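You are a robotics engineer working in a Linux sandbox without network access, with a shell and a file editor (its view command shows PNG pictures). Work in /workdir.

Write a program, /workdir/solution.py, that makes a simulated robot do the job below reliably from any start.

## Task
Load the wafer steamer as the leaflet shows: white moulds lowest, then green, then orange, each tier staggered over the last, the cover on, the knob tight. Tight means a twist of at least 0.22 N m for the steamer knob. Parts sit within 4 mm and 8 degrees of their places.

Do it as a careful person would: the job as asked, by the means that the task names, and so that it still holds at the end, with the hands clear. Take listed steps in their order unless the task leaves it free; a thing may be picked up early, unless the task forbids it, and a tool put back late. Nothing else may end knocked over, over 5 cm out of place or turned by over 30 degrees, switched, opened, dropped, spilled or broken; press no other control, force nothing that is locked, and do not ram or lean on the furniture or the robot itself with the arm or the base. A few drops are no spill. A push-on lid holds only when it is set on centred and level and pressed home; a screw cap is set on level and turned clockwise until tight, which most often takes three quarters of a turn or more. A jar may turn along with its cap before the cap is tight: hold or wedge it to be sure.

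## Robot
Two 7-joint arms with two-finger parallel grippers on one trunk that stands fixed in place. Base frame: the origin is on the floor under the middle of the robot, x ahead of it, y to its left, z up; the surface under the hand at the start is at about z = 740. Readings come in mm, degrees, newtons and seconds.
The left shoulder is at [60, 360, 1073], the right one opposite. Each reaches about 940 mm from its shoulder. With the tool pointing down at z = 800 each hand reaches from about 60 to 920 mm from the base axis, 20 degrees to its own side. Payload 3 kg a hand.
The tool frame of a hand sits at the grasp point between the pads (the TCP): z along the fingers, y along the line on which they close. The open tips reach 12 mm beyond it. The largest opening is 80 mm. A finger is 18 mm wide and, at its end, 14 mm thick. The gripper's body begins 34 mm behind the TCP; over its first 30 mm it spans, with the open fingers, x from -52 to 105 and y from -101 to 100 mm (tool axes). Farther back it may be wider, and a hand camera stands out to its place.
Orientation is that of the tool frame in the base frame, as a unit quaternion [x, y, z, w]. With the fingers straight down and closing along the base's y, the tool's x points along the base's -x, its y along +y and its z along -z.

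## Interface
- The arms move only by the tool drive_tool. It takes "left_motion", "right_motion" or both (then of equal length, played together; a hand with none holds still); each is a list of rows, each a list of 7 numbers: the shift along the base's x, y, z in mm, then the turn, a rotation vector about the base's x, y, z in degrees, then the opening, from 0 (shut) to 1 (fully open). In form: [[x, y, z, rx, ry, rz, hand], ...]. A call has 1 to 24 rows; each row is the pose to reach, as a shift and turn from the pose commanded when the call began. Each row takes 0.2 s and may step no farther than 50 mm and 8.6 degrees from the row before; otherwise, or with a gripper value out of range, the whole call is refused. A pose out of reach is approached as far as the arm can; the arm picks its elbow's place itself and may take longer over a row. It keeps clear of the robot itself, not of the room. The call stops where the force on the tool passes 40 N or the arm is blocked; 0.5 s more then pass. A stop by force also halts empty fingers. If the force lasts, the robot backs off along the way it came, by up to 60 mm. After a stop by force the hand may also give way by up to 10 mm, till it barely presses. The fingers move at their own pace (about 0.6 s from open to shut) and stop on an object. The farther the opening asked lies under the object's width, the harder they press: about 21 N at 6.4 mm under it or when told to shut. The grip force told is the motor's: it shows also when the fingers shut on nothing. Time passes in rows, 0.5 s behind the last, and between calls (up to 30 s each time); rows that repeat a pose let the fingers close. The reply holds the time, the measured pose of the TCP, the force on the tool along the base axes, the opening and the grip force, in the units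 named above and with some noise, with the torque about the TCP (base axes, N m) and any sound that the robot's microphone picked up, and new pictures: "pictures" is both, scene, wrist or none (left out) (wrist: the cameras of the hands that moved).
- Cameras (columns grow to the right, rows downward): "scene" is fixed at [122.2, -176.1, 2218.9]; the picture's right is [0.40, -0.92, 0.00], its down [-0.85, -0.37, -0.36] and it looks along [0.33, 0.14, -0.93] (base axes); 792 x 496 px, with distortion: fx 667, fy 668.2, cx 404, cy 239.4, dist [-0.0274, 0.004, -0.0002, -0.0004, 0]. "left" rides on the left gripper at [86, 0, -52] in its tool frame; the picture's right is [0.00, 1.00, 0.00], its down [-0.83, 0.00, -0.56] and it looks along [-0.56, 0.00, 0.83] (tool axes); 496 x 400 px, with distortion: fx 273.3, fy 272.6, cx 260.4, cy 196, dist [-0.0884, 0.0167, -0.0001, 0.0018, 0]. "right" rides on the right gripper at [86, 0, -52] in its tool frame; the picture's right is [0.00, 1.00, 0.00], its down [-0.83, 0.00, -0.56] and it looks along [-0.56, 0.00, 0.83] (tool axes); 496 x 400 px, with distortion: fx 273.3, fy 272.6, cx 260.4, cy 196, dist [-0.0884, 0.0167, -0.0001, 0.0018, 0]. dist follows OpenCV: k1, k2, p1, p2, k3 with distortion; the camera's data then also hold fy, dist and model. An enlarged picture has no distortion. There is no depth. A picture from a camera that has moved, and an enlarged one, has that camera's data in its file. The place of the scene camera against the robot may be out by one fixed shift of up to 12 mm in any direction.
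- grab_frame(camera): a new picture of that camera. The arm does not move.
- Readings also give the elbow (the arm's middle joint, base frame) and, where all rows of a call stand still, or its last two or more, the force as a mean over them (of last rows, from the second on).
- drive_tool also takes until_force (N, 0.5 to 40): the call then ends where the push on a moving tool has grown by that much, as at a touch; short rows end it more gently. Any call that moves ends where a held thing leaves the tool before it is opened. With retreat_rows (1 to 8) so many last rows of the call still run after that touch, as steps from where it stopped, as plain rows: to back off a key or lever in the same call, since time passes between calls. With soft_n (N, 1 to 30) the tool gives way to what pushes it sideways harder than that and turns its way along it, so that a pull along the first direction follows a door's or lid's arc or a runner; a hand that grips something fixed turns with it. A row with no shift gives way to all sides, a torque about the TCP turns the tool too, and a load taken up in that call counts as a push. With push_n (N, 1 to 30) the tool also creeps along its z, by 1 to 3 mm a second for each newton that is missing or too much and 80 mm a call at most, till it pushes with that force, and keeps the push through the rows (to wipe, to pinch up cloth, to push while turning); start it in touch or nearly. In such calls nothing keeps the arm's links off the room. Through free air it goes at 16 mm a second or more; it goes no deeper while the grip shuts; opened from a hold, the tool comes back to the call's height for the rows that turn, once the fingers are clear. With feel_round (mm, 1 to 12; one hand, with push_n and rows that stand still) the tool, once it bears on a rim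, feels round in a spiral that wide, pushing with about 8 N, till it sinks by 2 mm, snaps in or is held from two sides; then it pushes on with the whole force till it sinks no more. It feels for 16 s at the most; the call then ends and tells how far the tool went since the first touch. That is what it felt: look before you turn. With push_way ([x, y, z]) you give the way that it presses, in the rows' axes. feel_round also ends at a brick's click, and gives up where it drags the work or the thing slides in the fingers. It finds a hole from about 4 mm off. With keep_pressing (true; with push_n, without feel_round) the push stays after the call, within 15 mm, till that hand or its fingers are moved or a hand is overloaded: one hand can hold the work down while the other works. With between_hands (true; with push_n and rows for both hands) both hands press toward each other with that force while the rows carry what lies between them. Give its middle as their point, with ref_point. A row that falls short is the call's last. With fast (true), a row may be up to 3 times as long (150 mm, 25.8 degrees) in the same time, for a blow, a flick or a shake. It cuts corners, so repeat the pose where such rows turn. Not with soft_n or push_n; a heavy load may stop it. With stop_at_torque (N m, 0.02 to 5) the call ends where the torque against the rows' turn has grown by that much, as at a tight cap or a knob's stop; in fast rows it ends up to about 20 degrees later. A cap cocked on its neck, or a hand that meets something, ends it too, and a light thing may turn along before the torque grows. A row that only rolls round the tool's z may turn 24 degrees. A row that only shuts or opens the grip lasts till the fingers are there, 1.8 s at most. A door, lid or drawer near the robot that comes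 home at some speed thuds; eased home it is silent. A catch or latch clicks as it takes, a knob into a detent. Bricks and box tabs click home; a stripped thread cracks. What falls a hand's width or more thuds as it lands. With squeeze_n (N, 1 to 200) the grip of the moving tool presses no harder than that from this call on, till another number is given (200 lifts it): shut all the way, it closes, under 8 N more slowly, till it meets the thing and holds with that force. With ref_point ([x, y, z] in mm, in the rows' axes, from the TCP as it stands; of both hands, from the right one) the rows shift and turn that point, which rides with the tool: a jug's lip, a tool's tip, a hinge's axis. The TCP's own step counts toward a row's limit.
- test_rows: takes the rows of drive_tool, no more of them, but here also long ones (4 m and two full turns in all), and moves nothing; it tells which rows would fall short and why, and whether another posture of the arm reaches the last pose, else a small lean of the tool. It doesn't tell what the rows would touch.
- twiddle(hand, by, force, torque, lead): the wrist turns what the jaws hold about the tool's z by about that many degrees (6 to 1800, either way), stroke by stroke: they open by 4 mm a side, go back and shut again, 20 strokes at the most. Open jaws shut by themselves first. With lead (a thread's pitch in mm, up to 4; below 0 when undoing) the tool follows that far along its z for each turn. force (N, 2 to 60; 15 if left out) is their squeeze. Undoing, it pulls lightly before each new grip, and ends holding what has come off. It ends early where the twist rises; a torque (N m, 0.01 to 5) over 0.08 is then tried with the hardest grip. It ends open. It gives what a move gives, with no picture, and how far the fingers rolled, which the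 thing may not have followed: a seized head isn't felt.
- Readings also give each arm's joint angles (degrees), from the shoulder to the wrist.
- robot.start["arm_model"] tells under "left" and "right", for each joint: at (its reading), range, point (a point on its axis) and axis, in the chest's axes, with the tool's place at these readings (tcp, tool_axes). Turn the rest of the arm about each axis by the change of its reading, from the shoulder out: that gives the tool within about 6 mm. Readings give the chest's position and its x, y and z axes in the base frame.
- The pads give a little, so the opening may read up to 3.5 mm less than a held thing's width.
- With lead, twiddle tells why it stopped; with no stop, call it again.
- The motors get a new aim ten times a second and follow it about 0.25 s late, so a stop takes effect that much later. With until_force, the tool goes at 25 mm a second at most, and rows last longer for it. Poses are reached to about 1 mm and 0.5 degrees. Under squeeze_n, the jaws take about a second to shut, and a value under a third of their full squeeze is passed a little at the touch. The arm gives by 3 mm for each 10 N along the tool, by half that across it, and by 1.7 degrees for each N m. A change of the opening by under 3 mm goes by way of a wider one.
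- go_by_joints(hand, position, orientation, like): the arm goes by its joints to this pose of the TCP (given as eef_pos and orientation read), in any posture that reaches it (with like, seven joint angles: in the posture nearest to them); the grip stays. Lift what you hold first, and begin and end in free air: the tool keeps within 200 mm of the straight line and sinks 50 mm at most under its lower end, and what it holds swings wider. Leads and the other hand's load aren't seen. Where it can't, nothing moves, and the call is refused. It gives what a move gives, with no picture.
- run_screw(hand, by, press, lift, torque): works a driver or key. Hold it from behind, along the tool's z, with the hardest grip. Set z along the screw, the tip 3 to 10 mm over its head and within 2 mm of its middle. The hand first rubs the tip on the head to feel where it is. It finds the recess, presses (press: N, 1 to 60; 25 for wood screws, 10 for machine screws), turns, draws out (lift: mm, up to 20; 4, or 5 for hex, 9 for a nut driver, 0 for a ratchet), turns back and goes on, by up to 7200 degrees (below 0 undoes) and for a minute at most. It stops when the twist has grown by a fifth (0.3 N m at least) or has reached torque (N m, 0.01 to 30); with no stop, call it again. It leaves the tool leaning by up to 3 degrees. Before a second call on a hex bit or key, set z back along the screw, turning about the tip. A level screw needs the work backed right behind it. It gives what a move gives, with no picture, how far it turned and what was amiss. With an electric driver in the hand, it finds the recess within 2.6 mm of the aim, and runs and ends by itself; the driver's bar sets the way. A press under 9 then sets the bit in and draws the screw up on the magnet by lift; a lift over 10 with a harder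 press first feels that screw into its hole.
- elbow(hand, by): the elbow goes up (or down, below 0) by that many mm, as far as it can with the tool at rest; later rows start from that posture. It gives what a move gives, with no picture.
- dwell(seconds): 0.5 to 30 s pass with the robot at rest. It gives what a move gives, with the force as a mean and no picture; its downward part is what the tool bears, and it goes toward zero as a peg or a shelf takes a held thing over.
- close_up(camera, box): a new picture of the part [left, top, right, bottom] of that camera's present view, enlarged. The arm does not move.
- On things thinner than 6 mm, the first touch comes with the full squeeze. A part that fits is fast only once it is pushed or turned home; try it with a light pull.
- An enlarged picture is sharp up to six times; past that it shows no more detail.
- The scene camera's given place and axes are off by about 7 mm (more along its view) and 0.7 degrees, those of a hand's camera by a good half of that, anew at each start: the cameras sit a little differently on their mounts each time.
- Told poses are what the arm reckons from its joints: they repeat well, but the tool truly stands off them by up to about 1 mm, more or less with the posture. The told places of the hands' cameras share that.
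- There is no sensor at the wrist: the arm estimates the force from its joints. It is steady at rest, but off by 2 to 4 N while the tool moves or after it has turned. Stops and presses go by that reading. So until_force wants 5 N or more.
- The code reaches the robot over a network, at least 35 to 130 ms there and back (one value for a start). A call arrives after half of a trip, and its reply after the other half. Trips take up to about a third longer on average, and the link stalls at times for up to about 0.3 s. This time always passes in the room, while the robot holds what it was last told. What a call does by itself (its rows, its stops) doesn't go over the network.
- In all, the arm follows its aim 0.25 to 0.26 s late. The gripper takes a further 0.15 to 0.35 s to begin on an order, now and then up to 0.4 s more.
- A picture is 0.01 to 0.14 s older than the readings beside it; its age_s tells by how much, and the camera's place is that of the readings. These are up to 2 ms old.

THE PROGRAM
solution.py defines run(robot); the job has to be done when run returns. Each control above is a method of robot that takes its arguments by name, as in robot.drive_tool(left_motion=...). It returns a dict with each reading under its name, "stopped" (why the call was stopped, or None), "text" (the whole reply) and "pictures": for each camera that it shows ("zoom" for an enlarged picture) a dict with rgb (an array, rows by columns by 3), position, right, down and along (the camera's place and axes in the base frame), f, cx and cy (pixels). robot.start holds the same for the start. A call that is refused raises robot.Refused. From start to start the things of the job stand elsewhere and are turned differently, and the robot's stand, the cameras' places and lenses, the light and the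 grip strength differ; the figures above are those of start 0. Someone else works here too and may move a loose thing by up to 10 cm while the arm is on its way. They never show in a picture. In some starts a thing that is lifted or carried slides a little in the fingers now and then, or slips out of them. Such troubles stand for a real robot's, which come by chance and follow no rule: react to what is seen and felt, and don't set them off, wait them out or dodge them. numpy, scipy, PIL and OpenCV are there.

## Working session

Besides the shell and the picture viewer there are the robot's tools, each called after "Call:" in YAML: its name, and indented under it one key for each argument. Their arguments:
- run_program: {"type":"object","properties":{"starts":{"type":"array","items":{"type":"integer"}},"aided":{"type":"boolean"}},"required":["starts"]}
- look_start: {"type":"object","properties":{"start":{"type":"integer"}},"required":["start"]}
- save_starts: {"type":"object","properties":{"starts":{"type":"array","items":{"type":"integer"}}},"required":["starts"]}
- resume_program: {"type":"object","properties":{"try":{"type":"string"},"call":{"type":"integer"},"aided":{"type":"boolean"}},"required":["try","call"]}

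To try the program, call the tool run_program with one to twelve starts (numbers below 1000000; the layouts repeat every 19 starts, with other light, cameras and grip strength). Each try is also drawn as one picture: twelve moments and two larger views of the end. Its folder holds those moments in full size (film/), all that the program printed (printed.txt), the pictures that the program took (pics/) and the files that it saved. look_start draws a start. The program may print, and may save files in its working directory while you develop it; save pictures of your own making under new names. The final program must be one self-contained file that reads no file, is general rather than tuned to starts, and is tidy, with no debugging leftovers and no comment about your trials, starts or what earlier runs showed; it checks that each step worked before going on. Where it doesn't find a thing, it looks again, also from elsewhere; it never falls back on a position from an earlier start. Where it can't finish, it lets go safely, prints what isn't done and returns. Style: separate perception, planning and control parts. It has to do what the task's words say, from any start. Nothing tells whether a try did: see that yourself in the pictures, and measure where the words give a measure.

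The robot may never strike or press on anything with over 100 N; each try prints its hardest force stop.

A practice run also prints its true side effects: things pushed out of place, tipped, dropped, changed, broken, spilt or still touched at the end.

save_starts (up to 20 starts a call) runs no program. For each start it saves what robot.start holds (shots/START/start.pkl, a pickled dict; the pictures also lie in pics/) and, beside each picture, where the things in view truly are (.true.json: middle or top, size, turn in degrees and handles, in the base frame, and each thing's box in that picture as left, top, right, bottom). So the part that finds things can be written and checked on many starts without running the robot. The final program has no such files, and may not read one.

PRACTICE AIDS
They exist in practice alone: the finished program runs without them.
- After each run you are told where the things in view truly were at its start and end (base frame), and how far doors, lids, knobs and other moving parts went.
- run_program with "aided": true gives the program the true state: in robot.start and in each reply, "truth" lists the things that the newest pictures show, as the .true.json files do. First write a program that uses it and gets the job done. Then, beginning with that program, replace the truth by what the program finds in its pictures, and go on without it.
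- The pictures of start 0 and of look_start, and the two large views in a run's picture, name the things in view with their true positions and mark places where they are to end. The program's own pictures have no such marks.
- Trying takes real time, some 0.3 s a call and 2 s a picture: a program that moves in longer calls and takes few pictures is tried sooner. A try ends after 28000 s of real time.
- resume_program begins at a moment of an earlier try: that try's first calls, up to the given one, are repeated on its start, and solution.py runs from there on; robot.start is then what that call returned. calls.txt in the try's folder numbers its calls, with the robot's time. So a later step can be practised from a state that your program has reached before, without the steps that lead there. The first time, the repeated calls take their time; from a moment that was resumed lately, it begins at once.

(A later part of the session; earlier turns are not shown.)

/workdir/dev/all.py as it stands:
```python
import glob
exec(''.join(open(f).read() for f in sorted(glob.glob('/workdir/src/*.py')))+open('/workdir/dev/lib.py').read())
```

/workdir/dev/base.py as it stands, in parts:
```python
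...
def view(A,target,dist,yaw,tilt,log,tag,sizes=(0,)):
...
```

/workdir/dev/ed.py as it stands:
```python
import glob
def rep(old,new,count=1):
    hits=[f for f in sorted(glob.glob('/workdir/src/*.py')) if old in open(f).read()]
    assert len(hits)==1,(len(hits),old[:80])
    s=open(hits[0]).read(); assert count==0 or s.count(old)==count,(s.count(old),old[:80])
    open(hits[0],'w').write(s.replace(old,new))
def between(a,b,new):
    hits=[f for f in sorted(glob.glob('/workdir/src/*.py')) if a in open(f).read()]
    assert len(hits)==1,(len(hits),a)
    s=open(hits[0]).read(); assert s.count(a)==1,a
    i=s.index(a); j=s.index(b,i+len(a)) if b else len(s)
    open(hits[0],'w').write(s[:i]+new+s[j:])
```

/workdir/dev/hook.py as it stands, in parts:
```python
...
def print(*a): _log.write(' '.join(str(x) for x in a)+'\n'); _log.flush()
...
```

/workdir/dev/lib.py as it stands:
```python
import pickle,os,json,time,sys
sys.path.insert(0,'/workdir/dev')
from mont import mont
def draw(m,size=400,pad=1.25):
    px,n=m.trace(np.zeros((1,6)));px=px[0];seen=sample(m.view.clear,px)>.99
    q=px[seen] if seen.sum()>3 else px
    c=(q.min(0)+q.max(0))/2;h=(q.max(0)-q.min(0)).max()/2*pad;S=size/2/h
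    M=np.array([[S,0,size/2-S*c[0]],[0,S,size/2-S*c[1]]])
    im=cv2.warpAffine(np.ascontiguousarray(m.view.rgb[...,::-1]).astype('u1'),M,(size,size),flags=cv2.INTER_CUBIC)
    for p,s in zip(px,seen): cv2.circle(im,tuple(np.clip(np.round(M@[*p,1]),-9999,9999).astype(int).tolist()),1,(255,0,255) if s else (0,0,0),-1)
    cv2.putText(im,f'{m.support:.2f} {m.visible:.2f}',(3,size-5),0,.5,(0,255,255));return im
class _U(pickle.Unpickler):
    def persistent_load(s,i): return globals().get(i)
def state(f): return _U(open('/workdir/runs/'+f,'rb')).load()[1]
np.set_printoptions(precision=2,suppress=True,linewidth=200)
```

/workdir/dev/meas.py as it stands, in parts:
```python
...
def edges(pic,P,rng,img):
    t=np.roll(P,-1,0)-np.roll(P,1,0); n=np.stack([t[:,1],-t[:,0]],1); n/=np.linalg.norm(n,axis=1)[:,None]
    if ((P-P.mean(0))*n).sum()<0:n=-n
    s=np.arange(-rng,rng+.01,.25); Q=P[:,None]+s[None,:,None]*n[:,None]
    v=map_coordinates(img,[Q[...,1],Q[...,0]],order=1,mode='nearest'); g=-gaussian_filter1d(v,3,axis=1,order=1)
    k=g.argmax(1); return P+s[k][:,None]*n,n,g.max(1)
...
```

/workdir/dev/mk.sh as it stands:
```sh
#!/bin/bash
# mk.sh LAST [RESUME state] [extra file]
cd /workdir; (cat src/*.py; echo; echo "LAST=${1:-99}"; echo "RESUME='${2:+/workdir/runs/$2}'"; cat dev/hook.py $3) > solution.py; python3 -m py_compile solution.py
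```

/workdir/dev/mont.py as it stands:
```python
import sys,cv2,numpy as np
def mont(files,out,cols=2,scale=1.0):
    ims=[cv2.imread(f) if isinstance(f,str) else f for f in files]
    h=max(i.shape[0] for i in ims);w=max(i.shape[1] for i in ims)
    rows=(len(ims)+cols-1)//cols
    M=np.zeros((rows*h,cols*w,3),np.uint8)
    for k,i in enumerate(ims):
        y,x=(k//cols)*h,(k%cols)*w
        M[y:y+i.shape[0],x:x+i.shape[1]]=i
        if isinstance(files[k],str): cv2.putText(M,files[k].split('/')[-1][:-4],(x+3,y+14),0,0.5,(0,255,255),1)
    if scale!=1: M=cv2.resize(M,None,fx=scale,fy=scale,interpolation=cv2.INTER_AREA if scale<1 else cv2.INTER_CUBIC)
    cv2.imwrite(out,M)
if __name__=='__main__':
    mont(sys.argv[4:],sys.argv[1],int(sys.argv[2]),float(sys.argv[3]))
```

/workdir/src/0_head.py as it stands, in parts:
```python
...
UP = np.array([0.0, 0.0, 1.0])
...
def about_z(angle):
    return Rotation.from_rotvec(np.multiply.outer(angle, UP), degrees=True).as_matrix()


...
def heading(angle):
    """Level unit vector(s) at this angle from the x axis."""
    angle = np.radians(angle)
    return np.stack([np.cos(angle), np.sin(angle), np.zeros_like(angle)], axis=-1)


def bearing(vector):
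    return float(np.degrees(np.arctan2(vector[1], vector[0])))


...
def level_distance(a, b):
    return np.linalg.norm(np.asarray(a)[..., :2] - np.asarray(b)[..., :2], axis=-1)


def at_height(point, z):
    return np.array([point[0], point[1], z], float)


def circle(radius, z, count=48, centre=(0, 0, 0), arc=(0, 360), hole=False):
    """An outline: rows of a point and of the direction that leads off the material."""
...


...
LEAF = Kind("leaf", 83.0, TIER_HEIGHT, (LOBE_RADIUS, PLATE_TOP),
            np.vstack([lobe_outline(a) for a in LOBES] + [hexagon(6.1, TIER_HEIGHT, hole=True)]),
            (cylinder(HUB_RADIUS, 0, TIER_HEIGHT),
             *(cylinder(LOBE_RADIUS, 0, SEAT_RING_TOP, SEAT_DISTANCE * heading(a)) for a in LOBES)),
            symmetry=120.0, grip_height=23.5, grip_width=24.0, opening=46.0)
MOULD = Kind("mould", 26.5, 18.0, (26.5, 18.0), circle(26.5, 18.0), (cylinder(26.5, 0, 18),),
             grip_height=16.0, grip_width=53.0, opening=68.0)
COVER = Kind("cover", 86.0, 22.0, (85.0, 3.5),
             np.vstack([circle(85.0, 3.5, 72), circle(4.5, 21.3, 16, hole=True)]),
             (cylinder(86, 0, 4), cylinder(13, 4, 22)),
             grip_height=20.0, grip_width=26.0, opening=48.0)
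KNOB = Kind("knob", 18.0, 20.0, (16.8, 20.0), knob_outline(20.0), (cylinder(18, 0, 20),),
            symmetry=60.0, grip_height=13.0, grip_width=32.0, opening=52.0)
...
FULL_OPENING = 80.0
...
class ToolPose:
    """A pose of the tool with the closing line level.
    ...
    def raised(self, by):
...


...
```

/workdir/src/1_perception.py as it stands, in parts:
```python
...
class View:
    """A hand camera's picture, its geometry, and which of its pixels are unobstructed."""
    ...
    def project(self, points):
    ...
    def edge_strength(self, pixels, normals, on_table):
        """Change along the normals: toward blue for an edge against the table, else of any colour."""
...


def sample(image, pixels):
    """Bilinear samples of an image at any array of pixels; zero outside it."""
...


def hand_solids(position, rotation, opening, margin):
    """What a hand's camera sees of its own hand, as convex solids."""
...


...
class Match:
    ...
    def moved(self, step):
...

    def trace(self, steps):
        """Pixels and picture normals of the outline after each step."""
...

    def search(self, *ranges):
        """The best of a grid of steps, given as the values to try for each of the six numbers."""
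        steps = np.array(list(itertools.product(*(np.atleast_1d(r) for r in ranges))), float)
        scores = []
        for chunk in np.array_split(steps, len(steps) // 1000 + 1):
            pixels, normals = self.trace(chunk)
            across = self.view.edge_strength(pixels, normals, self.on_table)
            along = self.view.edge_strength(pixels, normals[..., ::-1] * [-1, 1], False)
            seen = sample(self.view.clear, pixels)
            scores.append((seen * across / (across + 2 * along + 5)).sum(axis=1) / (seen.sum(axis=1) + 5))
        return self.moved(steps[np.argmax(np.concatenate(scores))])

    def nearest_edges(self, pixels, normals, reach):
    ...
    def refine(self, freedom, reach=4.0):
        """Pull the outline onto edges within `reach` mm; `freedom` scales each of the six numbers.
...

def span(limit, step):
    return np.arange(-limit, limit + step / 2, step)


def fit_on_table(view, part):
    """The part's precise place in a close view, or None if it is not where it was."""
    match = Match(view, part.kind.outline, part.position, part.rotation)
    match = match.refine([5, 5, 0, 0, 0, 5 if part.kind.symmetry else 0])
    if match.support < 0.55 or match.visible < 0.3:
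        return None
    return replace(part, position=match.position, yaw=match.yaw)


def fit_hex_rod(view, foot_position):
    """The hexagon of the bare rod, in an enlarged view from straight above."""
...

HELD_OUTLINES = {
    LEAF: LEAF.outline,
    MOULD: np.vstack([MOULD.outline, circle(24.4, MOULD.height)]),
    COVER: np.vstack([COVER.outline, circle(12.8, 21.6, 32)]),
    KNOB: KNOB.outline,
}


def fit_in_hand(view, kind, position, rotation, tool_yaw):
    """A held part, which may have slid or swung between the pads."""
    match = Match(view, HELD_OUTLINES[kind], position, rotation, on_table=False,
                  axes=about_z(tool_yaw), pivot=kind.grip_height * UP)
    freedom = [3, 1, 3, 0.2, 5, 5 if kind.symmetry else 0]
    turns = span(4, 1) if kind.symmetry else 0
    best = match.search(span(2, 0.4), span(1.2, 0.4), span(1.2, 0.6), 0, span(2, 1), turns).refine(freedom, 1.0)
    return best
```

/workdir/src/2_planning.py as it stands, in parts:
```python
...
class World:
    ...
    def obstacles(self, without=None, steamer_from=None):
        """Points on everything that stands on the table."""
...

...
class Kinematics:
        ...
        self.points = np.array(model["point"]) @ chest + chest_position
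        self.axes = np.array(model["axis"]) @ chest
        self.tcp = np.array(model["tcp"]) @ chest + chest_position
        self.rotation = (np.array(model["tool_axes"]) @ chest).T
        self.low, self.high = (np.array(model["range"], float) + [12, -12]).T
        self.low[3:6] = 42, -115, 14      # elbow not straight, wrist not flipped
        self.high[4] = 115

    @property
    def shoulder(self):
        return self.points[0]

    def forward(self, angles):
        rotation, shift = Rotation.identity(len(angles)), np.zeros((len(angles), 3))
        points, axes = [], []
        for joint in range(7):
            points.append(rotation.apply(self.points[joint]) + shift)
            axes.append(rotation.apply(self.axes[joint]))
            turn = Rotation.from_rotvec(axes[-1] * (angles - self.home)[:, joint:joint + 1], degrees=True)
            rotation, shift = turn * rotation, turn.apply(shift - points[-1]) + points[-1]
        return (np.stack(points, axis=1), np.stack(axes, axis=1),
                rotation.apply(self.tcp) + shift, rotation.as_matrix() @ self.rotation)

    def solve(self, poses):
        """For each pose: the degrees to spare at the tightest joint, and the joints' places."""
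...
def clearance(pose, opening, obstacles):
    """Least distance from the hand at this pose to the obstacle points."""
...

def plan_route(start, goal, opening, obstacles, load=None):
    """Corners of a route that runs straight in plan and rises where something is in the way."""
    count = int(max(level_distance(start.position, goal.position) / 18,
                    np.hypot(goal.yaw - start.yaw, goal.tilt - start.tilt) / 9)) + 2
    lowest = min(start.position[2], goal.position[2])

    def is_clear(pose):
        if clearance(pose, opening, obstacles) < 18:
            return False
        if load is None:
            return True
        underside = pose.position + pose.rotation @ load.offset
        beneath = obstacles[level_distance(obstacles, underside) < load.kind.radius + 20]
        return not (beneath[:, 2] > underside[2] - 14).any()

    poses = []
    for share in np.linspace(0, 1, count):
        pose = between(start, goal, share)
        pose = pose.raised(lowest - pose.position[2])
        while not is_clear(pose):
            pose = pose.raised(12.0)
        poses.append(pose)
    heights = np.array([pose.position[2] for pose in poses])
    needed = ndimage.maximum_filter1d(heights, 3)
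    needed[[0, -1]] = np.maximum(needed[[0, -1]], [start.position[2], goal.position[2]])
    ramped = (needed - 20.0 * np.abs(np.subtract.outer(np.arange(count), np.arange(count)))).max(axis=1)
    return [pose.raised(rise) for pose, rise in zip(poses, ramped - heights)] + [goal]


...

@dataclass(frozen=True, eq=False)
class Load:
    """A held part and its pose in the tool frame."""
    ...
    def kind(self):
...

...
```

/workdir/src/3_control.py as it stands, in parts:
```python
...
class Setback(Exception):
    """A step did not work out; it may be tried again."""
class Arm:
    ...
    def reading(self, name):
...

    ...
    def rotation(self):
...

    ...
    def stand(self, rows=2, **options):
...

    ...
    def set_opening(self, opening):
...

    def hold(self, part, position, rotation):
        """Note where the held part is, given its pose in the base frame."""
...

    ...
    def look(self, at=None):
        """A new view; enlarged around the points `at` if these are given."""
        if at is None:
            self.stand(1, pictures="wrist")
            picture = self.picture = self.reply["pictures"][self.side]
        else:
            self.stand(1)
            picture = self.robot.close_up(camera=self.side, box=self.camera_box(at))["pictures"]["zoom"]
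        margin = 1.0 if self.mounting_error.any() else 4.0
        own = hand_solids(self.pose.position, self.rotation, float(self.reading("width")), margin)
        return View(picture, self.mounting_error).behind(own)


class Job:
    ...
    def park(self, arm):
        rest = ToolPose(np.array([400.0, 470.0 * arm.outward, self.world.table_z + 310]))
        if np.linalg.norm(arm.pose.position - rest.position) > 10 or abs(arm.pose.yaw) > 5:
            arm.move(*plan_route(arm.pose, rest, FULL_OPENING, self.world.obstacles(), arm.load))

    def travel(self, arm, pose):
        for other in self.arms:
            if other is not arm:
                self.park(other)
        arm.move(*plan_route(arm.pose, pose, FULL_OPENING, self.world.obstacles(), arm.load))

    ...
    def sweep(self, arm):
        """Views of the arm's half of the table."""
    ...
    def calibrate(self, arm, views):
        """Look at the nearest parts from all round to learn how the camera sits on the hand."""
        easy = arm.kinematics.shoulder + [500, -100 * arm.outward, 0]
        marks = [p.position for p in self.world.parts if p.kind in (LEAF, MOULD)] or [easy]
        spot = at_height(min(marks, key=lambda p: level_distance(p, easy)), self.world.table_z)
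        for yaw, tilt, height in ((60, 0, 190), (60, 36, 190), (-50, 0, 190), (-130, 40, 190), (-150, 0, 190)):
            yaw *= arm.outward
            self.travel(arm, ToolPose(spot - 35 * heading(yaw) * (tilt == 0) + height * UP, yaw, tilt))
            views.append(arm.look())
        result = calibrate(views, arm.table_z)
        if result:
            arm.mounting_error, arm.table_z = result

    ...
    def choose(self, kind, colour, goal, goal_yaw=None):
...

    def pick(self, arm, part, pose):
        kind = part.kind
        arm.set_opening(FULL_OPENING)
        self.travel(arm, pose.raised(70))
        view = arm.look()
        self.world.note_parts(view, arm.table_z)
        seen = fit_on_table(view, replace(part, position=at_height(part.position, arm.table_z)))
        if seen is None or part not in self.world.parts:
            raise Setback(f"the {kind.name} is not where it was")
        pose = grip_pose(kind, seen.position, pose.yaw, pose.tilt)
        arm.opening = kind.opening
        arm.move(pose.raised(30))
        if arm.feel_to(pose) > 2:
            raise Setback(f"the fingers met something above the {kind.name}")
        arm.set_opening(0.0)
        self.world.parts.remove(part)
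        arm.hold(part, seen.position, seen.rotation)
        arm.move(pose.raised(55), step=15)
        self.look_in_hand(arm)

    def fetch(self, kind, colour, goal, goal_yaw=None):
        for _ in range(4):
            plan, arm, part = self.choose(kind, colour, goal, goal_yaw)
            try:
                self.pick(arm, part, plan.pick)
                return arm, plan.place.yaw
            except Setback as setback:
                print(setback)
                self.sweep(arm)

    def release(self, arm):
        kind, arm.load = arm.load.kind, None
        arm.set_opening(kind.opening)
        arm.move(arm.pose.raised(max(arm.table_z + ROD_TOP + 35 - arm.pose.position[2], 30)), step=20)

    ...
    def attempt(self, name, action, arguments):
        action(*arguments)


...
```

View /tmp/m.png

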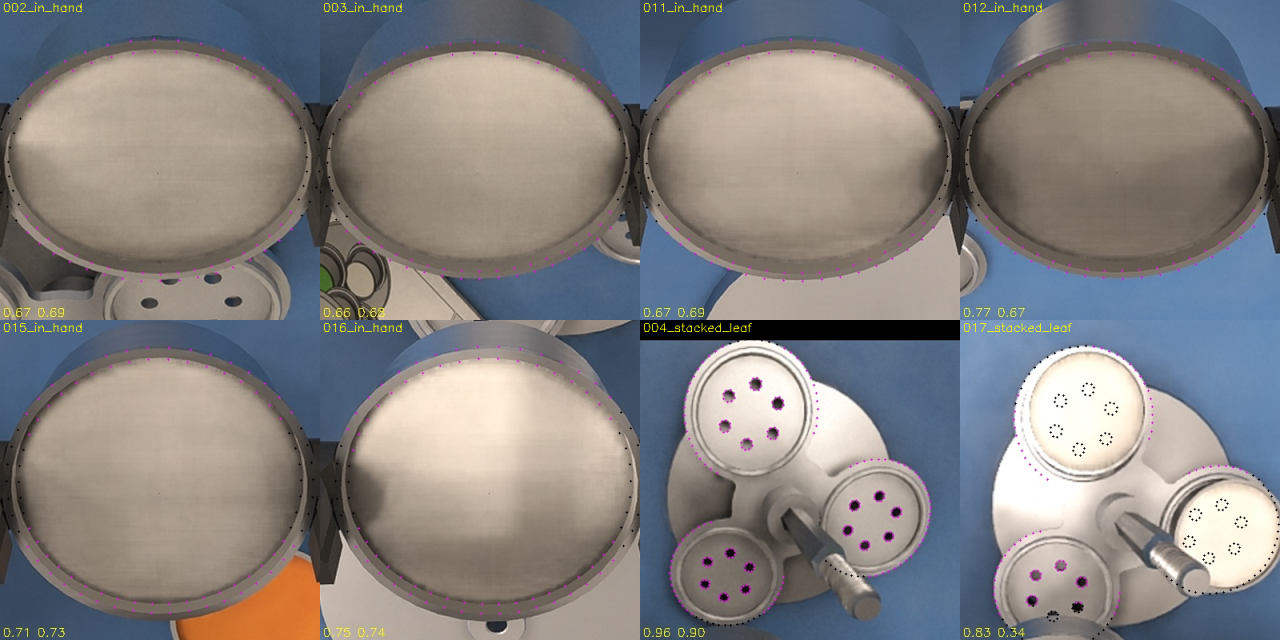

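```bash
cd /workdir && cat runs/010_start0/pics/086_zoom.json | head -c 700; echo; python3 - <<'E'
import json,glob
t=json.load(open(glob.glob('/workdir/shots/0/pics/*right.true.json')[0]))
print(str(t)[:900])
E
cat >> dev/lib.py <<'E'
def loadfit(run,name):
    """the view and arguments of a logged fit"""
    pic,pos,axes,clear,args,n=pickle.load(open(f'/workdir/runs/{run}/fits/{name}.pkl','rb'))
    import glob
    fs=sorted(glob.glob(f'/workdir/runs/{run}/pics/*.png'),key=lambda f:int(os.path.basename(f).split('_')[0]))
    fs=[f for f in fs if not os.path.basename(f).startswith('000')]
    pic['rgb']=cv2.imread(fs[n-1])[...,::-1].copy()
    v=View(pic,np.zeros(6)); v.position,v.axes=pos,axes
    v.clear=np.unpackbits(clear)[:v.clear.size].reshape(v.clear.shape).astype('f4')
    return v,[globals()[a.upper()] if isinstance(a,str) and a.upper() in globals() else a for a in args]
E
cat > /tmp/a.py <<'E'
exec(open('/workdir/dev/all.py').read())
ims=[]
for n in '002 003 011 012 015 016'.split():
    v,a=loadfit('010_start0',n+'_in_hand')
    p=v.picture; print(n,p['f'],p['cx'],p['cy'],p['rgb'].shape)
    F=800.
    M=np.array([[F/p['f'],0,300-p['cx']*F/p['f']],[0,F/p['f'],-170-p['cy']*F/p['f']]])
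    im=cv2.warpAffine(p['rgb'][...,::-1].copy(),M,(600,450),flags=cv2.INTER_CUBIC); ims.append(im)
out=[]
for k in (0,2,4):
    g=[cv2.cvtColor(ims[k+j],cv2.COLOR_BGR2GRAY).astype('f4') for j in (0,1)]
    e=[np.clip(np.hypot(*np.gradient(cv2.GaussianBlur(x,(0,0),1)))*30,0,255) for x in g]
    out.append(np.dstack([e[0],e[0],e[1]]).astype('u1'))
cv2.imwrite('/tmp/m.png',np.vstack([np.hstack(out),np.hstack([ims[1],ims[3],ims[4]])]))
E
python3 /tmp/a.py
```

```text
{"position": [467.2, -23.2, 879.8], "right": [-0.1755, 0.9845, -0.0013], "down": [0.8977, 0.1606, 0.4103], "along": [0.4041, 0.0708, -0.912], "f": 528.0, "cx": 242.5, "cy": 7.8, "age_s": 0.038}
{'time_s': 0.0, 'things': [{'name': 'steamer foot', 'centre': [686.0, -14.0, 810.0], 'size': [136.0, 136.0, 140.0], 'yaw': 162.0, 'tilt': 0, 'foot_top_z': [740.0, 880.0], 'box': [395, 172, 493, 276]}, {'name': 'steamer leaf', 'centre': [513.0, 178.0, 756.0], 'size': [153.0, 141.0, 32.0], 'yaw': 170.0, 'tilt': 0, 'foot_top_z': [740.0, 772.0]}, {'name': 'white sago mould', 'centre': [540.0, -9.0, 749.0], 'size': [53.0, 53.0, 18.0], 'yaw': 2.0, 'tilt': 0, 'foot_top_z': [740.0, 758.0], 'box': [454, 106, 502, 148]}, {'name': 'white sago mould', 'centre': [706.0, -394.0, 749.0], 'size': [53.0, 53.0, 18.0], 'yaw': 3.0, 'tilt': 0, 'foot_top_z': [740.0, 758.0], 'box': [192, 207, 226, 238]}, {'name': 'white sago mould', 'centre': [474.0, -316.0, 749.0], 'size': [53.0, 53.0, 18.0], 'yaw': -93.0, 'tilt': 0, 'foot_top_z': [740.0, 758.0], 'box': [230, 49, 275, 98]}, {'name': 'steamer leaf', 'centre': 
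002 528.0 242.5 7.8 (394, 496, 3)
003 521.4 247.9 7.6 (394, 496, 3)
011 528.4 253.2 -2.1 (394, 496, 3)
012 525.1 255.2 -2.1 (394, 496, 3)
015 509.2 253.1 -7.7 (394, 496, 3)
016 518.7 249.0 -5.8 (394, 496, 3)
```

View /tmp/m.png

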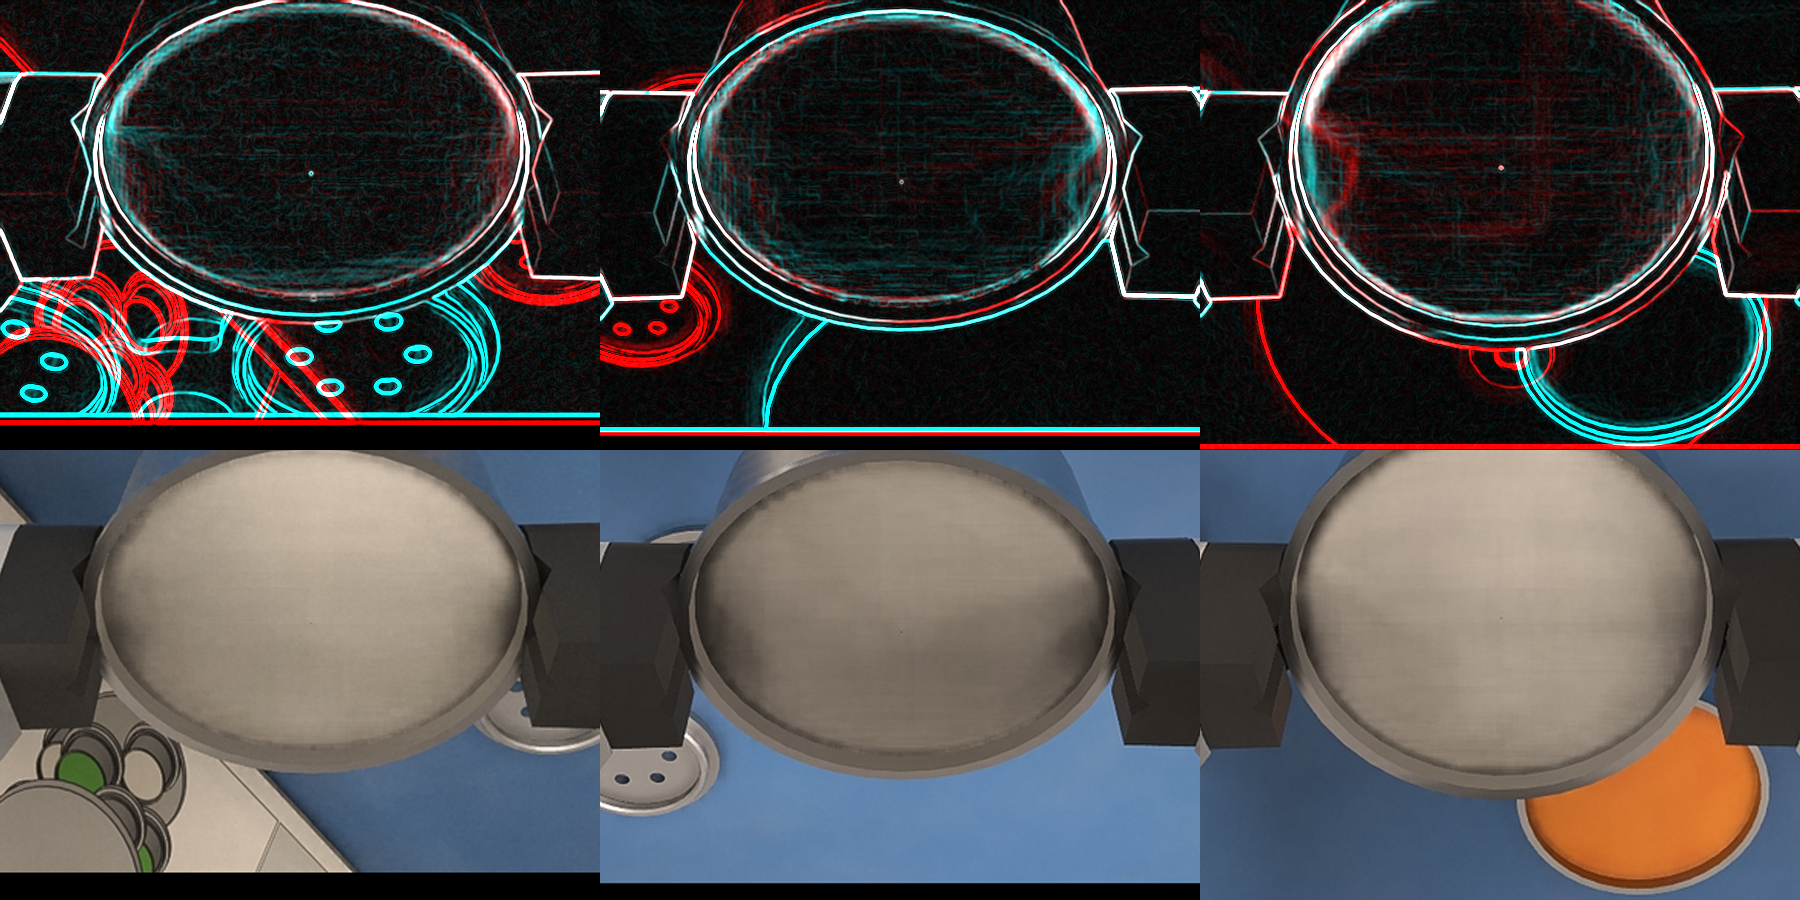

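```bash
cd /workdir && cat > /tmp/a.py <<'E'
exec(open('/workdir/dev/all.py').read())
for rin in (24.4,24.7,25.0,25.2,25.4,25.6):
    res=[];ims=[]
    for n in '002 003 011 012 015 016'.split():
        v,a=loadfit('010_start0',n+'_in_hand')
        HELD_OUTLINES[MOULD]=np.vstack([MOULD.outline, circle(rin, 18,hole=True)])
        m=fit_in_hand(v,*a); d=(m.position-a[1])@about_z(a[3])
        res.append(f'{m.support:.2f}{d.round(1)}')
        ang=np.arange(0,360,1.)+a[3]; r=np.arange(21,29,.05)
        P=m.position+(r[:,None,None]*heading(ang)[None]+18*UP)@(m.rotation@about_z(-m.yaw)).T
        ims.append(np.clip(sample(v.rgb,v.project(P))[...,::-1]*1.4,0,255).astype('u1'))
    print(rin,*res)
    if rin==25.2: cv2.imwrite('/tmp/m.png',np.vstack([np.hstack(ims[:3]),np.hstack(ims[3:])]))
E
python3 /tmp/a.py
```

```text
24.4 0.89[-1.3 -0.7  1.1] 0.85[-1.6 -0.   0.4] 0.95[-1.4 -0.5  0.9] 0.97[-1.8 -0.   1.4] 0.80[-0.5  0.8 -1. ] 0.82[-1.1  0.8  0.3]
24.7 0.89[-0.9 -0.7  0.8] 0.86[-1.3 -0.   0.1] 0.95[-1.  -0.5  0.5] 0.97[-1.3 -0.1  0.9] 0.96[-1.1  0.8  1.3] 0.78[-1.   0.8  0. ]
25.0 0.89[-0.5 -0.7  0.5] 0.86[-0.9  0.  -0.3] 0.95[-0.6 -0.5  0.1] 0.97[-0.9 -0.1  0.5] 0.95[-0.7  0.8  0.8] 0.91[-1.6  0.9  2.3]
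25.2 0.74[ 1.4 -0.6 -0.7] 0.61[ 2.9  0.3 -2.5] 0.95[-0.3 -0.5 -0.1] 0.97[-0.6 -0.1  0.2] 0.72[ 1.1  0.8 -0.8] 0.93[-1.4  0.9  2. ]
25.4 0.83[ 1.9 -0.6 -1.2] 0.67[ 0.1 -0.1 -0.4] 0.70[ 4.  -0.4 -2.6] 0.79[ 1.8 -0.2 -1.2] 0.74[ 2.   0.8 -1.8] 0.69[ 2.2  0.8 -1.2]
25.6 0.60[-1.2  0.3  0.8] 0.73[-0.1 -0.  -0.3] 0.81[ 0.  -0.5  0.3] 0.79[ 0.1 -0.1  0.6] 0.73[0.4 0.8 0.6] 0.59[ 2.9  0.8 -1.7]
```

View /tmp/m.png

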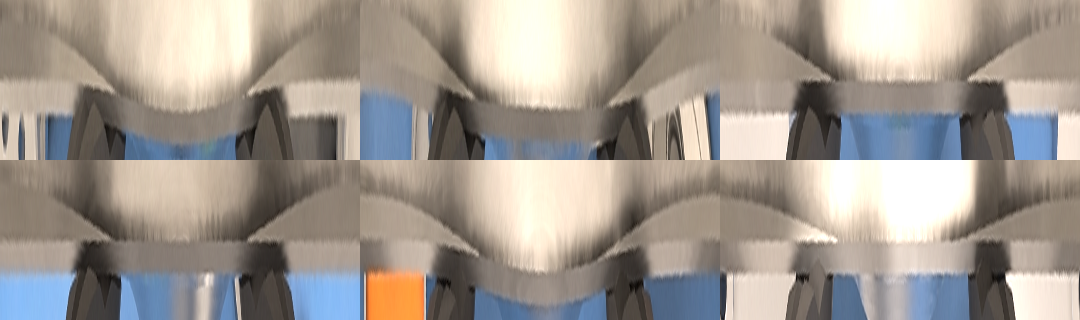

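```bash
cd /workdir && grep '#89' runs/010_start0/log.txt; sed -n '1,3p;56,60p;142,146p' runs/010_start0/calls.txt | cut -c1-150; cat > /tmp/a.py <<'E'
exec(open('/workdir/dev/all.py').read())
# filling edge
for n in '011 012'.split():
    v,a=loadfit('010_start0',n+'_in_hand'); v.clear[3:-3,3:-3]=1
    HELD_OUTLINES[MOULD]=np.vstack([MOULD.outline, circle(25, 18,hole=True)])
    m=fit_in_hand(v,*a); print(m.support,(m.position-a[1])@about_z(a[3]))
    best=[]
    for r in np.arange(24,25.1,.1):
        for z in np.arange(13,17,.1):
            mm=replace(m,outline=circle(r,z,40,arc=(a[3]-m.yaw-70,a[3]-m.yaw+70)))
            px,nn=mm.trace(np.zeros((1,6))); best.append((np.sqrt(v.edge_strength(px,nn,False)).mean(),r,z))
    print(np.array(sorted(best)[::-1][:4]))
    best=[]
    for r in np.arange(22,26.6,.1):
        for z in (0,.5,1):
            mm=replace(m,outline=circle(r,z,40,arc=(a[3]-m.yaw+120,a[3]-m.yaw+240)))
            px,nn=mm.trace(np.zeros((1,6))); best.append((np.sqrt(v.edge_strength(px,nn,False)).mean(),r,z))
    print(np.array(sorted(best)[::-1][:4]))
E
python3 /tmp/a.py
```

```text
  #89 321.7 l [647.4,-77.2,829.2] F[1.4,0.9,0.3] Tz-0.2 w79.8/0.1 q[46,76,-14,30,-4,94,-41]  ['left hand out of reach, approached as far as the arm can: row 11 (row 11: the arm is stretched; short by 5.0 mm and 4.0 degrees)']
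1 3.2 s drive_tool
2 5.3 s drive_tool
3 6.1 s drive_tool
56 137.2 s drive_tool
57 139.6 s drive_tool
58 142.4 s drive_tool
59 145.5 s drive_tool
60 146.3 s drive_tool
142 312.6 s drive_tool
143 313.9 s drive_tool
144 315.9 s drive_tool
145 318.8 s drive_tool
146 321.7 s drive_tool
0.9166666666666666 [-0.65 -0.5   0.16]
[[ 2.34 24.1  15.8 ]
 [ 2.33 24.2  15.7 ]
 [ 2.33 24.   15.9 ]
 [ 2.33 24.3  15.6 ]]
[[ 1.88 24.7   1.  ]
 [ 1.85 24.5   0.5 ]
 [ 1.85 24.4   0.5 ]
 [ 1.8  24.6   1.  ]]
0.8854166666666666 [-0.85 -0.08  0.49]
[[ 2.17 24.   15.8 ]
 [ 2.17 24.3  15.6 ]
 [ 2.17 24.2  15.7 ]
 [ 2.17 24.1  15.7 ]]
[[ 2.71 24.7   1.  ]
 [ 2.7  24.8   1.  ]
 [ 2.69 24.5   0.5 ]
 [ 2.63 24.6   0.5 ]]
```

```bash
cd /workdir && python3 - <<'E'
import sys; sys.path.insert(0,'dev')
from ed import *
rep('''    def search(self, *ranges):
        """The best of a grid of steps, given as the values to try for each of the six numbers."""
        steps = np.array(list(itertools.product(*(np.atleast_1d(r) for r in ranges))), float)
        scores = []
''','''    def shortlist(self, steps, count):
        """This match after each of the few steps that lay it best on edges."""
        scores = []
''')
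rep('''        return self.moved(steps[np.argmax(np.concatenate(scores))])
''','''        return [self.moved(step) for step in steps[np.argsort(-np.concatenate(scores))[:count]]]

    def search(self, *ranges):
        return self.shortlist(grid(*ranges), 1)[0]
''')
rep('''def span(limit, step):
    return np.arange(-limit, limit + step / 2, step)


''','')
rep('''@dataclass(frozen=True, eq=False)
class Match:''','''def span(limit, step):
    return np.arange(-limit, limit + step / 2, step)


def grid(*ranges):
    return np.array(list(itertools.product(*(np.atleast_1d(r) for r in ranges))), float)


def best_supported(matches):
    return max(matches, key=lambda match: match.support * min(match.visible / 0.3, 1))


@dataclass(frozen=True, eq=False)
class Match:''')
between('HELD_OUTLINES = {',None,'''HELD_OUTLINES = {
    LEAF: LEAF.outline,
    MOULD: np.vstack([MOULD.outline, circle(25.0, MOULD.height, hole=True),
                      circle(24.7, 15.1, 16, arc=(-60, 60), hole=True), circle(24.2, 0.0, 12, arc=(135, 225))]),
    COVER: np.vstack([COVER.outline, circle(12.8, 21.6, 32)]),
    KNOB: KNOB.outline,
}


def fit_in_hand(view, kind, position, rotation, tool_yaw):
    """A held part, which may have slid or swung between the pads."""
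    sight = position + kind.grip_height * UP - view.position
    sight /= np.linalg.norm(sight)
    closing = heading(tool_yaw + 90)
    match = Match(view, HELD_OUTLINES[kind], position, rotation, on_table=False,
                  axes=np.column_stack([np.cross(closing, sight), closing, sight]), pivot=kind.grip_height * UP)
    turn = 1 if kind.symmetry else 0
    near = match.shortlist(grid(span(3, 0.3), span(1.2, 0.4), span(3, 1), 0, span(4, 2), 0), 12)
    far = [match.moved(step) for step in grid(span(9, 3), 0, span(8, 8), 0, span(21, 7), 0)]

    def settle(start, reach, twist=0.0):
        start = replace(start, axes=about_z(tool_yaw)).moved([0, 0, 0, 0, 0, twist])
        return start.refine([5, 1, 5, 0.2, 8, 8 * turn], reach)

    best = best_supported(settle(start, 0.6 + 2 * turn) for start in near)
    if best.support < 0.8:
        rough = best_supported(settle(start, 5.0, twist) for start in far for twist in span(10 * turn, 10))
        again = replace(rough, axes=match.axes).shortlist(grid(span(2, 0.25), span(0.8, 0.4), span(4, 1), 0, span(6, 2), 0), 12)
        best = best_supported([best, rough] + [settle(start, 0.6) for start in again])
    return best


''')
E
cat > /tmp/a.py <<'E'
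exec(open('/workdir/dev/all.py').read())
rng=np.random.default_rng(0)
for n in '002 003 011 012 015 016 020 021'.split():
    v,a=loadfit('010_start0',n+'_in_hand')
    if a[0] is MOULD:
        v.clear[3:-3,3:-3]=1
        a[2]=a[2]@about_z(a[3]-bearing(a[2][:,0]))
    t=time.time(); m=fit_in_hand(v,*a); print(n,round(m.support,2),(m.position-v.position)@v.axes,round(time.time()-t,2))
    o=[]
    for k in range(5):
        s=rng.uniform(-1,1,6)*[7,.3,7,0,15,10 if a[0] is LEAF else 0]
        q=m.moved(s); t=time.time(); r=fit_in_hand(v,a[0],q.position,q.rotation,a[3]); o.append(f'{np.linalg.norm(r.position-m.position):.1f}/{r.support:.2f}/{time.time()-t:.0f}s')
    print('   ',*o)
E
python3 /tmp/a.py
```

```text
002 0.9 [  1.28  32.46 109.28] 0.21
    0.0/0.90/1s 0.0/0.92/1s 0.0/0.90/1s 0.0/0.90/1s 0.0/0.92/1s
003 0.9 [  1.27  32.48 109.28] 0.24
    0.0/0.90/0s 0.0/0.90/2s 0.0/0.91/1s 0.0/0.91/2s 0.0/0.92/1s
011 0.94 [  0.21  34.17 110.76] 0.23
    0.0/0.94/1s 0.0/0.94/1s 0.0/0.94/0s 0.0/0.94/1s 0.0/0.93/0s
012 0.92 [  0.19  34.19 110.84] 0.21
    0.0/0.93/1s 0.1/0.91/0s 0.0/0.92/0s 0.0/0.92/0s 0.0/0.92/1s
015 0.9 [  0.19  35.55 112.08] 0.21
    0.0/0.91/1s 0.0/0.90/1s 0.0/0.91/1s 0.0/0.90/1s 0.0/0.91/1s
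016 0.87 [  0.17  35.59 112.15] 0.21
    0.0/0.87/1s 0.0/0.89/1s 0.0/0.87/1s 0.0/0.86/0s 0.0/0.87/1s
020 0.99 [  1.27  43.94 120.62] 0.52
    0.0/0.99/5s 0.0/0.99/1s 0.0/0.99/5s 0.0/1.00/5s 0.1/0.99/5s
021 0.96 [  1.26  43.92 120.62] 0.6
    0.0/0.96/5s 0.0/0.96/5s 0.1/0.96/5s 0.1/0.97/5s 0.0/0.96/5s
```

```bash
cd /workdir && python3 - <<'E'
import sys; sys.path.insert(0,'dev')
from ed import *
rep('''def plan_route(start, goal, opening, obstacles, load=None):
    """Corners of a route that runs straight in plan and rises where something is in the way."""
    count = int(max(level_distance(start.position, goal.position) / 18,
                    np.hypot(goal.yaw - start.yaw, goal.tilt - start.tilt) / 9)) + 2
    lowest = min(start.position[2], goal.position[2])

    def is_clear(pose):
        if clearance(pose, opening, obstacles) < 18:''','''def plan_track(kinematics, start, goal):
    """Closely spaced poses from start to goal, bowed toward easy reach where the straight line is not."""
    count = int(max(level_distance(start.position, goal.position) / 18,
                    np.hypot(goal.yaw - start.yaw, goal.tilt - start.tilt) / 9)) + 2
    shares = np.linspace(0, 1, count)
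    line = [between(start, goal, share) for share in shares]
    tracks = [[between(pose, ToolPose(at_height(kinematics.easy_spot, pose.position[2]), pose.yaw),
                       bow * np.sin(np.pi * share)) for pose, share in zip(line, shares)]
              for bow in (0.0, 0.15, 0.3, 0.5)]
    spare = kinematics.solve(sum(tracks, []))[0].reshape(len(tracks), count).min(axis=1)
    return tracks[np.argmax(np.minimum(spare, -3) - np.arange(len(tracks)))]


def plan_route(kinematics, start, goal, obstacles, load):
    """Corners of a route that keeps low and rises only where something is in the way."""
    lowest = min(start.position[2], goal.position[2])

    def is_clear(pose):
        if clearance(pose, FULL_OPENING, obstacles) < 18:''')
rep('''    for share in np.linspace(0, 1, count):
        pose = between(start, goal, share)
        pose = pose.raised(lowest''','''    for pose in plan_track(kinematics, start, goal):
        pose = pose.raised(lowest''')
rep('''    ramped = (needed - 20.0 * np.abs(np.subtract.outer(np.arange(count), np.arange(count)))).max(axis=1)''',
'''    index = np.arange(len(poses))
    ramped = (needed - 20.0 * np.abs(np.subtract.outer(index, index))).max(axis=1)''')
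rep('''    def forward(self, angles):''','''    @property
    def easy_spot(self):
        return self.shoulder * [1, 0.72, 1] + [470, 0, 0]

    def forward(self, angles):''')
rep("arm.kinematics.shoulder + [500, -100 * arm.outward, 0]","arm.kinematics.easy_spot")
rep("plan_route(arm.pose, rest, FULL_OPENING, self.world.obstacles(), arm.load)","plan_route(arm.kinematics, arm.pose, rest, self.world.obstacles(), arm.load)")
rep("plan_route(arm.pose, pose, FULL_OPENING, self.world.obstacles(), arm.load)","plan_route(arm.kinematics, arm.pose, pose, self.world.obstacles(), arm.load)")
rep('''        own = hand_solids(self.pose.position, self.rotation, float(self.reading("width")), margin)''',
'''        opening = self.load.kind.grip_width + 3 if self.load else float(self.reading("width"))
        own = hand_solids(self.pose.position, self.rotation, opening, margin)''')
rep("arm.hold(part, seen.position, seen.rotation)","arm.hold(part, seen.position, about_z(seen.yaw if kind.symmetry else pose.yaw))")
between("        for _ in range(4):\n            plan, arm","    def release",'''        plan, arm, part = self.choose(kind, colour, goal, goal_yaw)
        self.pick(arm, part, plan.pick)
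        return arm, plan.place.yaw

''')
rep('''        action(*arguments)
''','''        for _ in range(5):
            try:
                return action(*arguments)
            except Setback as setback:
                print(f"{name}: {setback}")
                arm = min(self.arms, key=lambda a: a.pose.position[2])
                arm.set_opening(FULL_OPENING)
                arm.stand(3)
                arm.look()
                self.sweep(arm)
        raise Setback(name)
''')
E
dev/mk.sh 99 010_start0/state6.pkl
```

```text
(no output)
```

Call:
resume_program:
  try: "010_start0"
  call: 144

```text
start 0: the program ran to its end; ended at 660 s after 169 calls; force stops 0; side effects: none; picture: runs/011_start0/film.png
truly, at the start (base frame, mm): steamer foot middle [686.0, -14.0, 810.0], turned 162.0 degrees; steamer leaf middle [513.0, 178.0, 756.0], turned 170.0 degrees; white sago mould middle [540.0, -9.0, 749.0], turned 2.0 degrees; white sago mould middle [706.0, -394.0, 749.0], turned 3.0 degrees; white sago mould middle [474.0, -316.0, 749.0], turned -93.0 degrees; steamer leaf middle [724.0, 195.0, 756.0], turned -46.0 degrees; green sago mould middle [495.0, -103.0, 749.0], turned -178.0 degrees; green sago mould middle [589.0, -181.0, 749.0], turned -89.0 degrees; green sago mould middle [665.0, -494.0, 749.0], turned -113.0 degrees; steamer leaf middle [680.0, 469.0, 756.0], turned 17.0 degrees; orange sago mould middle [561.0, -287.0, 749.0], turned 53.0 degrees; orange sago mould middle [507.0, -412.0, 749.0], turned -97.0 degrees; orange sago mould middle [563.0, -552.0, 749.0], turned 130.0 degrees; drip cover middle [727.0, -209.0, 751.0], turned -92.0 degrees; steamer knob middle [463.0, -30.0, 750.0], turned 90.0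 degrees
truly, at the end (base frame, mm): steamer foot middle [687.0, -14.0, 810.0], turned 162.0 degrees; steamer leaf middle [678.0, -5.0, 774.0], turned -138.0 degrees; white sago mould middle [736.0, -3.0, 770.0], turned 42.0 degrees; steamer leaf middle [675.0, -17.0, 806.0], turned -78.0 degrees; green sago mould middle [638.0, -25.0, 802.0], turned -126.0 degrees; green sago mould middle [702.0, 34.0, 802.0], turned -76.0 degrees; green sago mould middle [721.0, -52.0, 802.0], turned -113.0 degrees; steamer leaf middle [683.0, -26.0, 838.0], turned -18.0 degrees; orange sago mould middle [736.0, -5.0, 834.0], turned 133.0 degrees; drip cover middle [687.0, -14.0, 859.0], turned -92.0 degrees; steamer knob middle [463.0, -30.0, 750.0], turned 90.0 degrees; leaflet middle [972.0, 57.0, 873.0], turned -99.0 degrees
```

```bash
cd /workdir && cat > dev/brief.sh <<'E'
#!/bin/bash
grep -v -E '^  #' /workdir/runs/$1*/log.txt | cut -c1-${2:-130}
E
chmod +x dev/brief.sh; dev/brief.sh 011 | grep -v fit_on_table| sed -E 's/fit_in_hand \[[^]]*\]/hand/' ; tail -12 runs/011_start0/log.txt | cut -c1-170;  python3 dev/mont.py /tmp/m.png 4 0.8 $(ls runs/011_start0/fits/*.jpg | tail -8)
```

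```text
STEP 6 green mould 1 after call 0 real 0 cpu 1
  HOLD mould [ -0.35  -0.09 -17.88] tilt -0.1 (tool -0.1, yaw 30) roll 0.1
  FIT 2 hand yaw 30.0 lean [-0.22 -0.03] sup 0.84 vis 0.80
  HOLD mould [  0.04  -0.41 -17.66] tilt 0.1 (tool -0.1, yaw 30) roll 0.1
  FIT 3 hand yaw 40.2 lean [ 0.12 -1.39] sup 0.77 vis 0.77
  HOLD mould [ -0.99  -0.29 -15.4 ] tilt 0.7 (tool -0.1, yaw 40) roll -1.1
  FIT 4 fit_stacked_leaf [687.53 -14.98 788.92] yaw 72.0 lean [0. 0.] sup 0.90 vis 0.83
gap 2.3006481367164042
STEP 7 green mould 2 after call 19 real 59 cpu 5
  HOLD mould [  0.2   -0.07 -19.18] tilt 0.1 (tool 0.1, yaw -190) roll -0.0
  FIT 6 hand yaw 170.0 lean [0.26 0.05] sup 0.81 vis 0.81
  HOLD mould [  0.59   0.86 -19.03] tilt 0.4 (tool 0.1, yaw -190) roll -0.1
  FIT 7 hand yaw -140.1 lean [0.02 0.38] sup 0.86 vis 0.81
  HOLD mould [  0.46   1.02 -18.9 ] tilt 0.4 (tool 0.2, yaw -140) roll -0.1
  FIT 8 fit_stacked_leaf [687.12 -14.92 788.92] yaw 70.0 lean [0. 0.] sup 0.88 vis 0.69
gap 1.0820102272335816
STEP 8 green mould 3 after call 38 real 117 cpu 8
  HOLD mould [ -0.9    0.12 -21.06] tilt 10.0 (tool 10.0, yaw -20) roll -0.1
  FIT 10 hand yaw -20.0 lean [-0.09  0.15] sup 0.93 vis 0.81
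  HOLD mould [ -1.67   0.85 -20.39] tilt 10.1 (tool 10.0, yaw -20) roll -0.0
  FIT 11 hand yaw -20.0 lean [ 0.02 -0.14] sup 0.96 vis 0.82
  HOLD mould [ -1.51   0.42 -20.32] tilt 10.2 (tool 10.3, yaw -20) roll 0.1
  FIT 12 fit_stacked_leaf [687.92 -14.56 790.64] yaw 71.7 lean [0. 0.] sup 0.85 vis 0.44
gap 1.137819698233102
STEP 9 leaf 3 after call 57 real 164 cpu 10
  FIT 13 fit_stacked_leaf [687.13 -14.89 788.92] yaw 72.0 lean [0. 0.] sup 0.64 vis 1.00
  HOLD leaf [ -1.72   0.35 -29.38] tilt 44.0 (tool 44.0, yaw -86) roll -0.0
  FIT 15 hand yaw 47.0 lean [-0.04 -0.03] sup 1.00 vis 0.70
  HOLD leaf [ -1.68   0.78 -29.38] tilt 44.0 (tool 44.0, yaw -85) roll -0.1
leaf 3: the leaf left the fingers
  FIT 21 fit_stacked_leaf [687.29 -14.85 788.92] yaw 72.0 lean [0. 0.] sup 0.65 vis 1.00
  HOLD leaf [ -0.96  -0.2  -29.48] tilt 43.9 (tool 43.9, yaw -90) roll 0.0
  FIT 23 hand yaw 42.0 lean [-0.02  0.04] sup 1.00 vis 0.70
  HOLD leaf [ -1.83   0.58 -29.48] tilt 43.9 (tool 43.9, yaw -90) roll 0.0
  FIT 24 hand yaw 7.9 lean [-0.29 -0.34] sup 0.97 vis 0.70
  HOLD leaf [ -2.13   1.09 -29.51] tilt 43.8 (tool 44.3, yaw -120) roll -0.1
gap 0.9556845509662253
STEP 10 orange mould 1 after call 96 real 276 cpu 23
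  HOLD mould [  0.88  -0.15 -20.46] tilt -9.9 (tool -9.9, yaw 150) roll 0.2
  FIT 26 hand yaw 150.0 lean [-0.26  0.31] sup 0.81 vis 0.78
  HOLD mould [ -1.08  -0.26 -18.96] tilt -10.3 (tool -9.9, yaw 150) roll 0.0
  FIT 27 hand yaw 149.8 lean [ 0.72 -0.29] sup 0.94 vis 0.81
  HOLD mould [  1.64  -0.18 -20.53] tilt -9.6 (tool -10.3, yaw 150) roll -0.1
  FIT 28 fit_stacked_leaf [688.   -14.44 822.64] yaw 131.7 lean [0. 0.] sup 0.97 vis 0.69
gap 0.6128160576638493
STEP 11 orange mould 2 after call 116 real 321 cpu 27
  HOLD mould [  1.5    0.44 -21.46] tilt -19.9 (tool -19.9, yaw 140) roll 0.1
  FIT 30 hand yaw 140.0 lean [0.12 0.09] sup 0.83 vis 0.77
  HOLD mould [  0.39  -0.48 -20.75] tilt -19.9 (tool -19.9, yaw 140) roll -0.0
  FIT 31 hand yaw 109.8 lean [-0.28  0.43] sup 0.78 vis 0.77
  HOLD mould [  1.82  -0.89 -21.36] tilt -20.3 (tool -19.8, yaw 110) roll -0.1
  FIT 32 fit_stacked_leaf [687.89 -14.86 822.64] yaw 131.6 lean [0. 0.] sup 0.90 vis 0.72
gap 0.5173844961059331
STEP 12 orange mould 3 after call 134 real 356 cpu 31
  HOLD mould [  1.07   0.19 -20.46] tilt -10.1 (tool -10.1, yaw 160) roll 0.2
  FIT 34 hand yaw 160.0 lean [-0.28  0.1 ] sup 0.79 vis 0.78
  HOLD mould [ -1.08  -0.13 -19.03] tilt -10.4 (tool -10.1, yaw 160) roll 0.2
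  FIT 35 hand yaw 30.1 lean [-0.75 -0.13] sup 0.91 vis 0.81
  HOLD mould [  3.67  -0.26 -20.23] tilt -9.7 (tool -10.4, yaw 30) roll 0.1
  FIT 36 fit_stacked_leaf [687.56 -14.67 822.64] yaw 131.8 lean [0. 0.] sup 0.98 vis 0.34
gap 0.6843994843411565
STEP 13 cover after call 152 real 401 cpu 35
  FIT 37 fit_stacked_leaf [687.96 -15.04 822.64] yaw 131.9 lean [0. 0.] sup 0.72 vis 1.00
  HOLD cover [ -0.07   0.07 -22.96] tilt 0.1 (tool 0.1, yaw 190) roll -0.2
  FIT 39 hand yaw -170.0 lean [0.39 0.14] sup 0.76 vis 0.77
  HOLD cover [ -0.04   0.66 -22.58] tilt 0.3 (tool -0.1, yaw 190) roll -0.2
  FIT 40 hand yaw -170.0 lean [0.07 0.02] sup 0.78 vis 0.77
  HOLD cover [ -0.23   0.68 -22.76] tilt 0.3 (tool 0.2, yaw 190) roll -0.2
gap 9.000256694392647
END after call 169 real 442
  HOLD cover [ -0.04   0.66 -22.58] tilt 0.3 (tool -0.1, yaw 190) roll -0.2
  #163 650.0 r [688.4,-14.4,923.7] F[2.6,-4.0,-2.3] Tz-0.15 w25.6/21.2 q[28,38,0,85,0,57,-161]  
  #164 picture 40 drive_tool
  FIT 40 fit_in_hand [688.83 -15.35 901.04] yaw -170.0 lean [0.07 0.02] sup 0.78 vis 0.77
  HOLD cover [ -0.23   0.68 -22.76] tilt 0.3 (tool 0.2, yaw 190) roll -0.2
  #165 653.3 r [687.9,-15.0,907.2] F[0.8,-0.5,0.6] Tz-0.11 w25.6/21.3 q[28,40,1,85,0,55,-161]  
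  #166 656.2 r [688.2,-14.2,871.4] F[-0.3,0.3,-0.8] Tz-0.17 w25.6/20.7 q[30,43,-1,86,1,52,-162] {'until_force': 8.0} ["stopped in row 11 (right hand): the force on the to
  #167 657.4 r [688.2,-14.3,871.4] F[-0.7,0.6,-0.8] Tz-0.1 w25.6/21.1 q[30,43,-1,86,1,52,-162]  
gap 9.000256694392647
  #168 658.6 r [688.2,-14.3,871.4] F[-0.8,-0.1,-0.7] Tz-0.09 w47.5/0.0 q[30,43,-1,86,1,52,-162]  
  #169 660.3 r [688.5,-14.3,915.5] F[0.2,-0.4,-0.4] Tz-0.14 w47.5/0.2 q[29,39,0,85,0,56,-161]  
END after call 169 real 442
```

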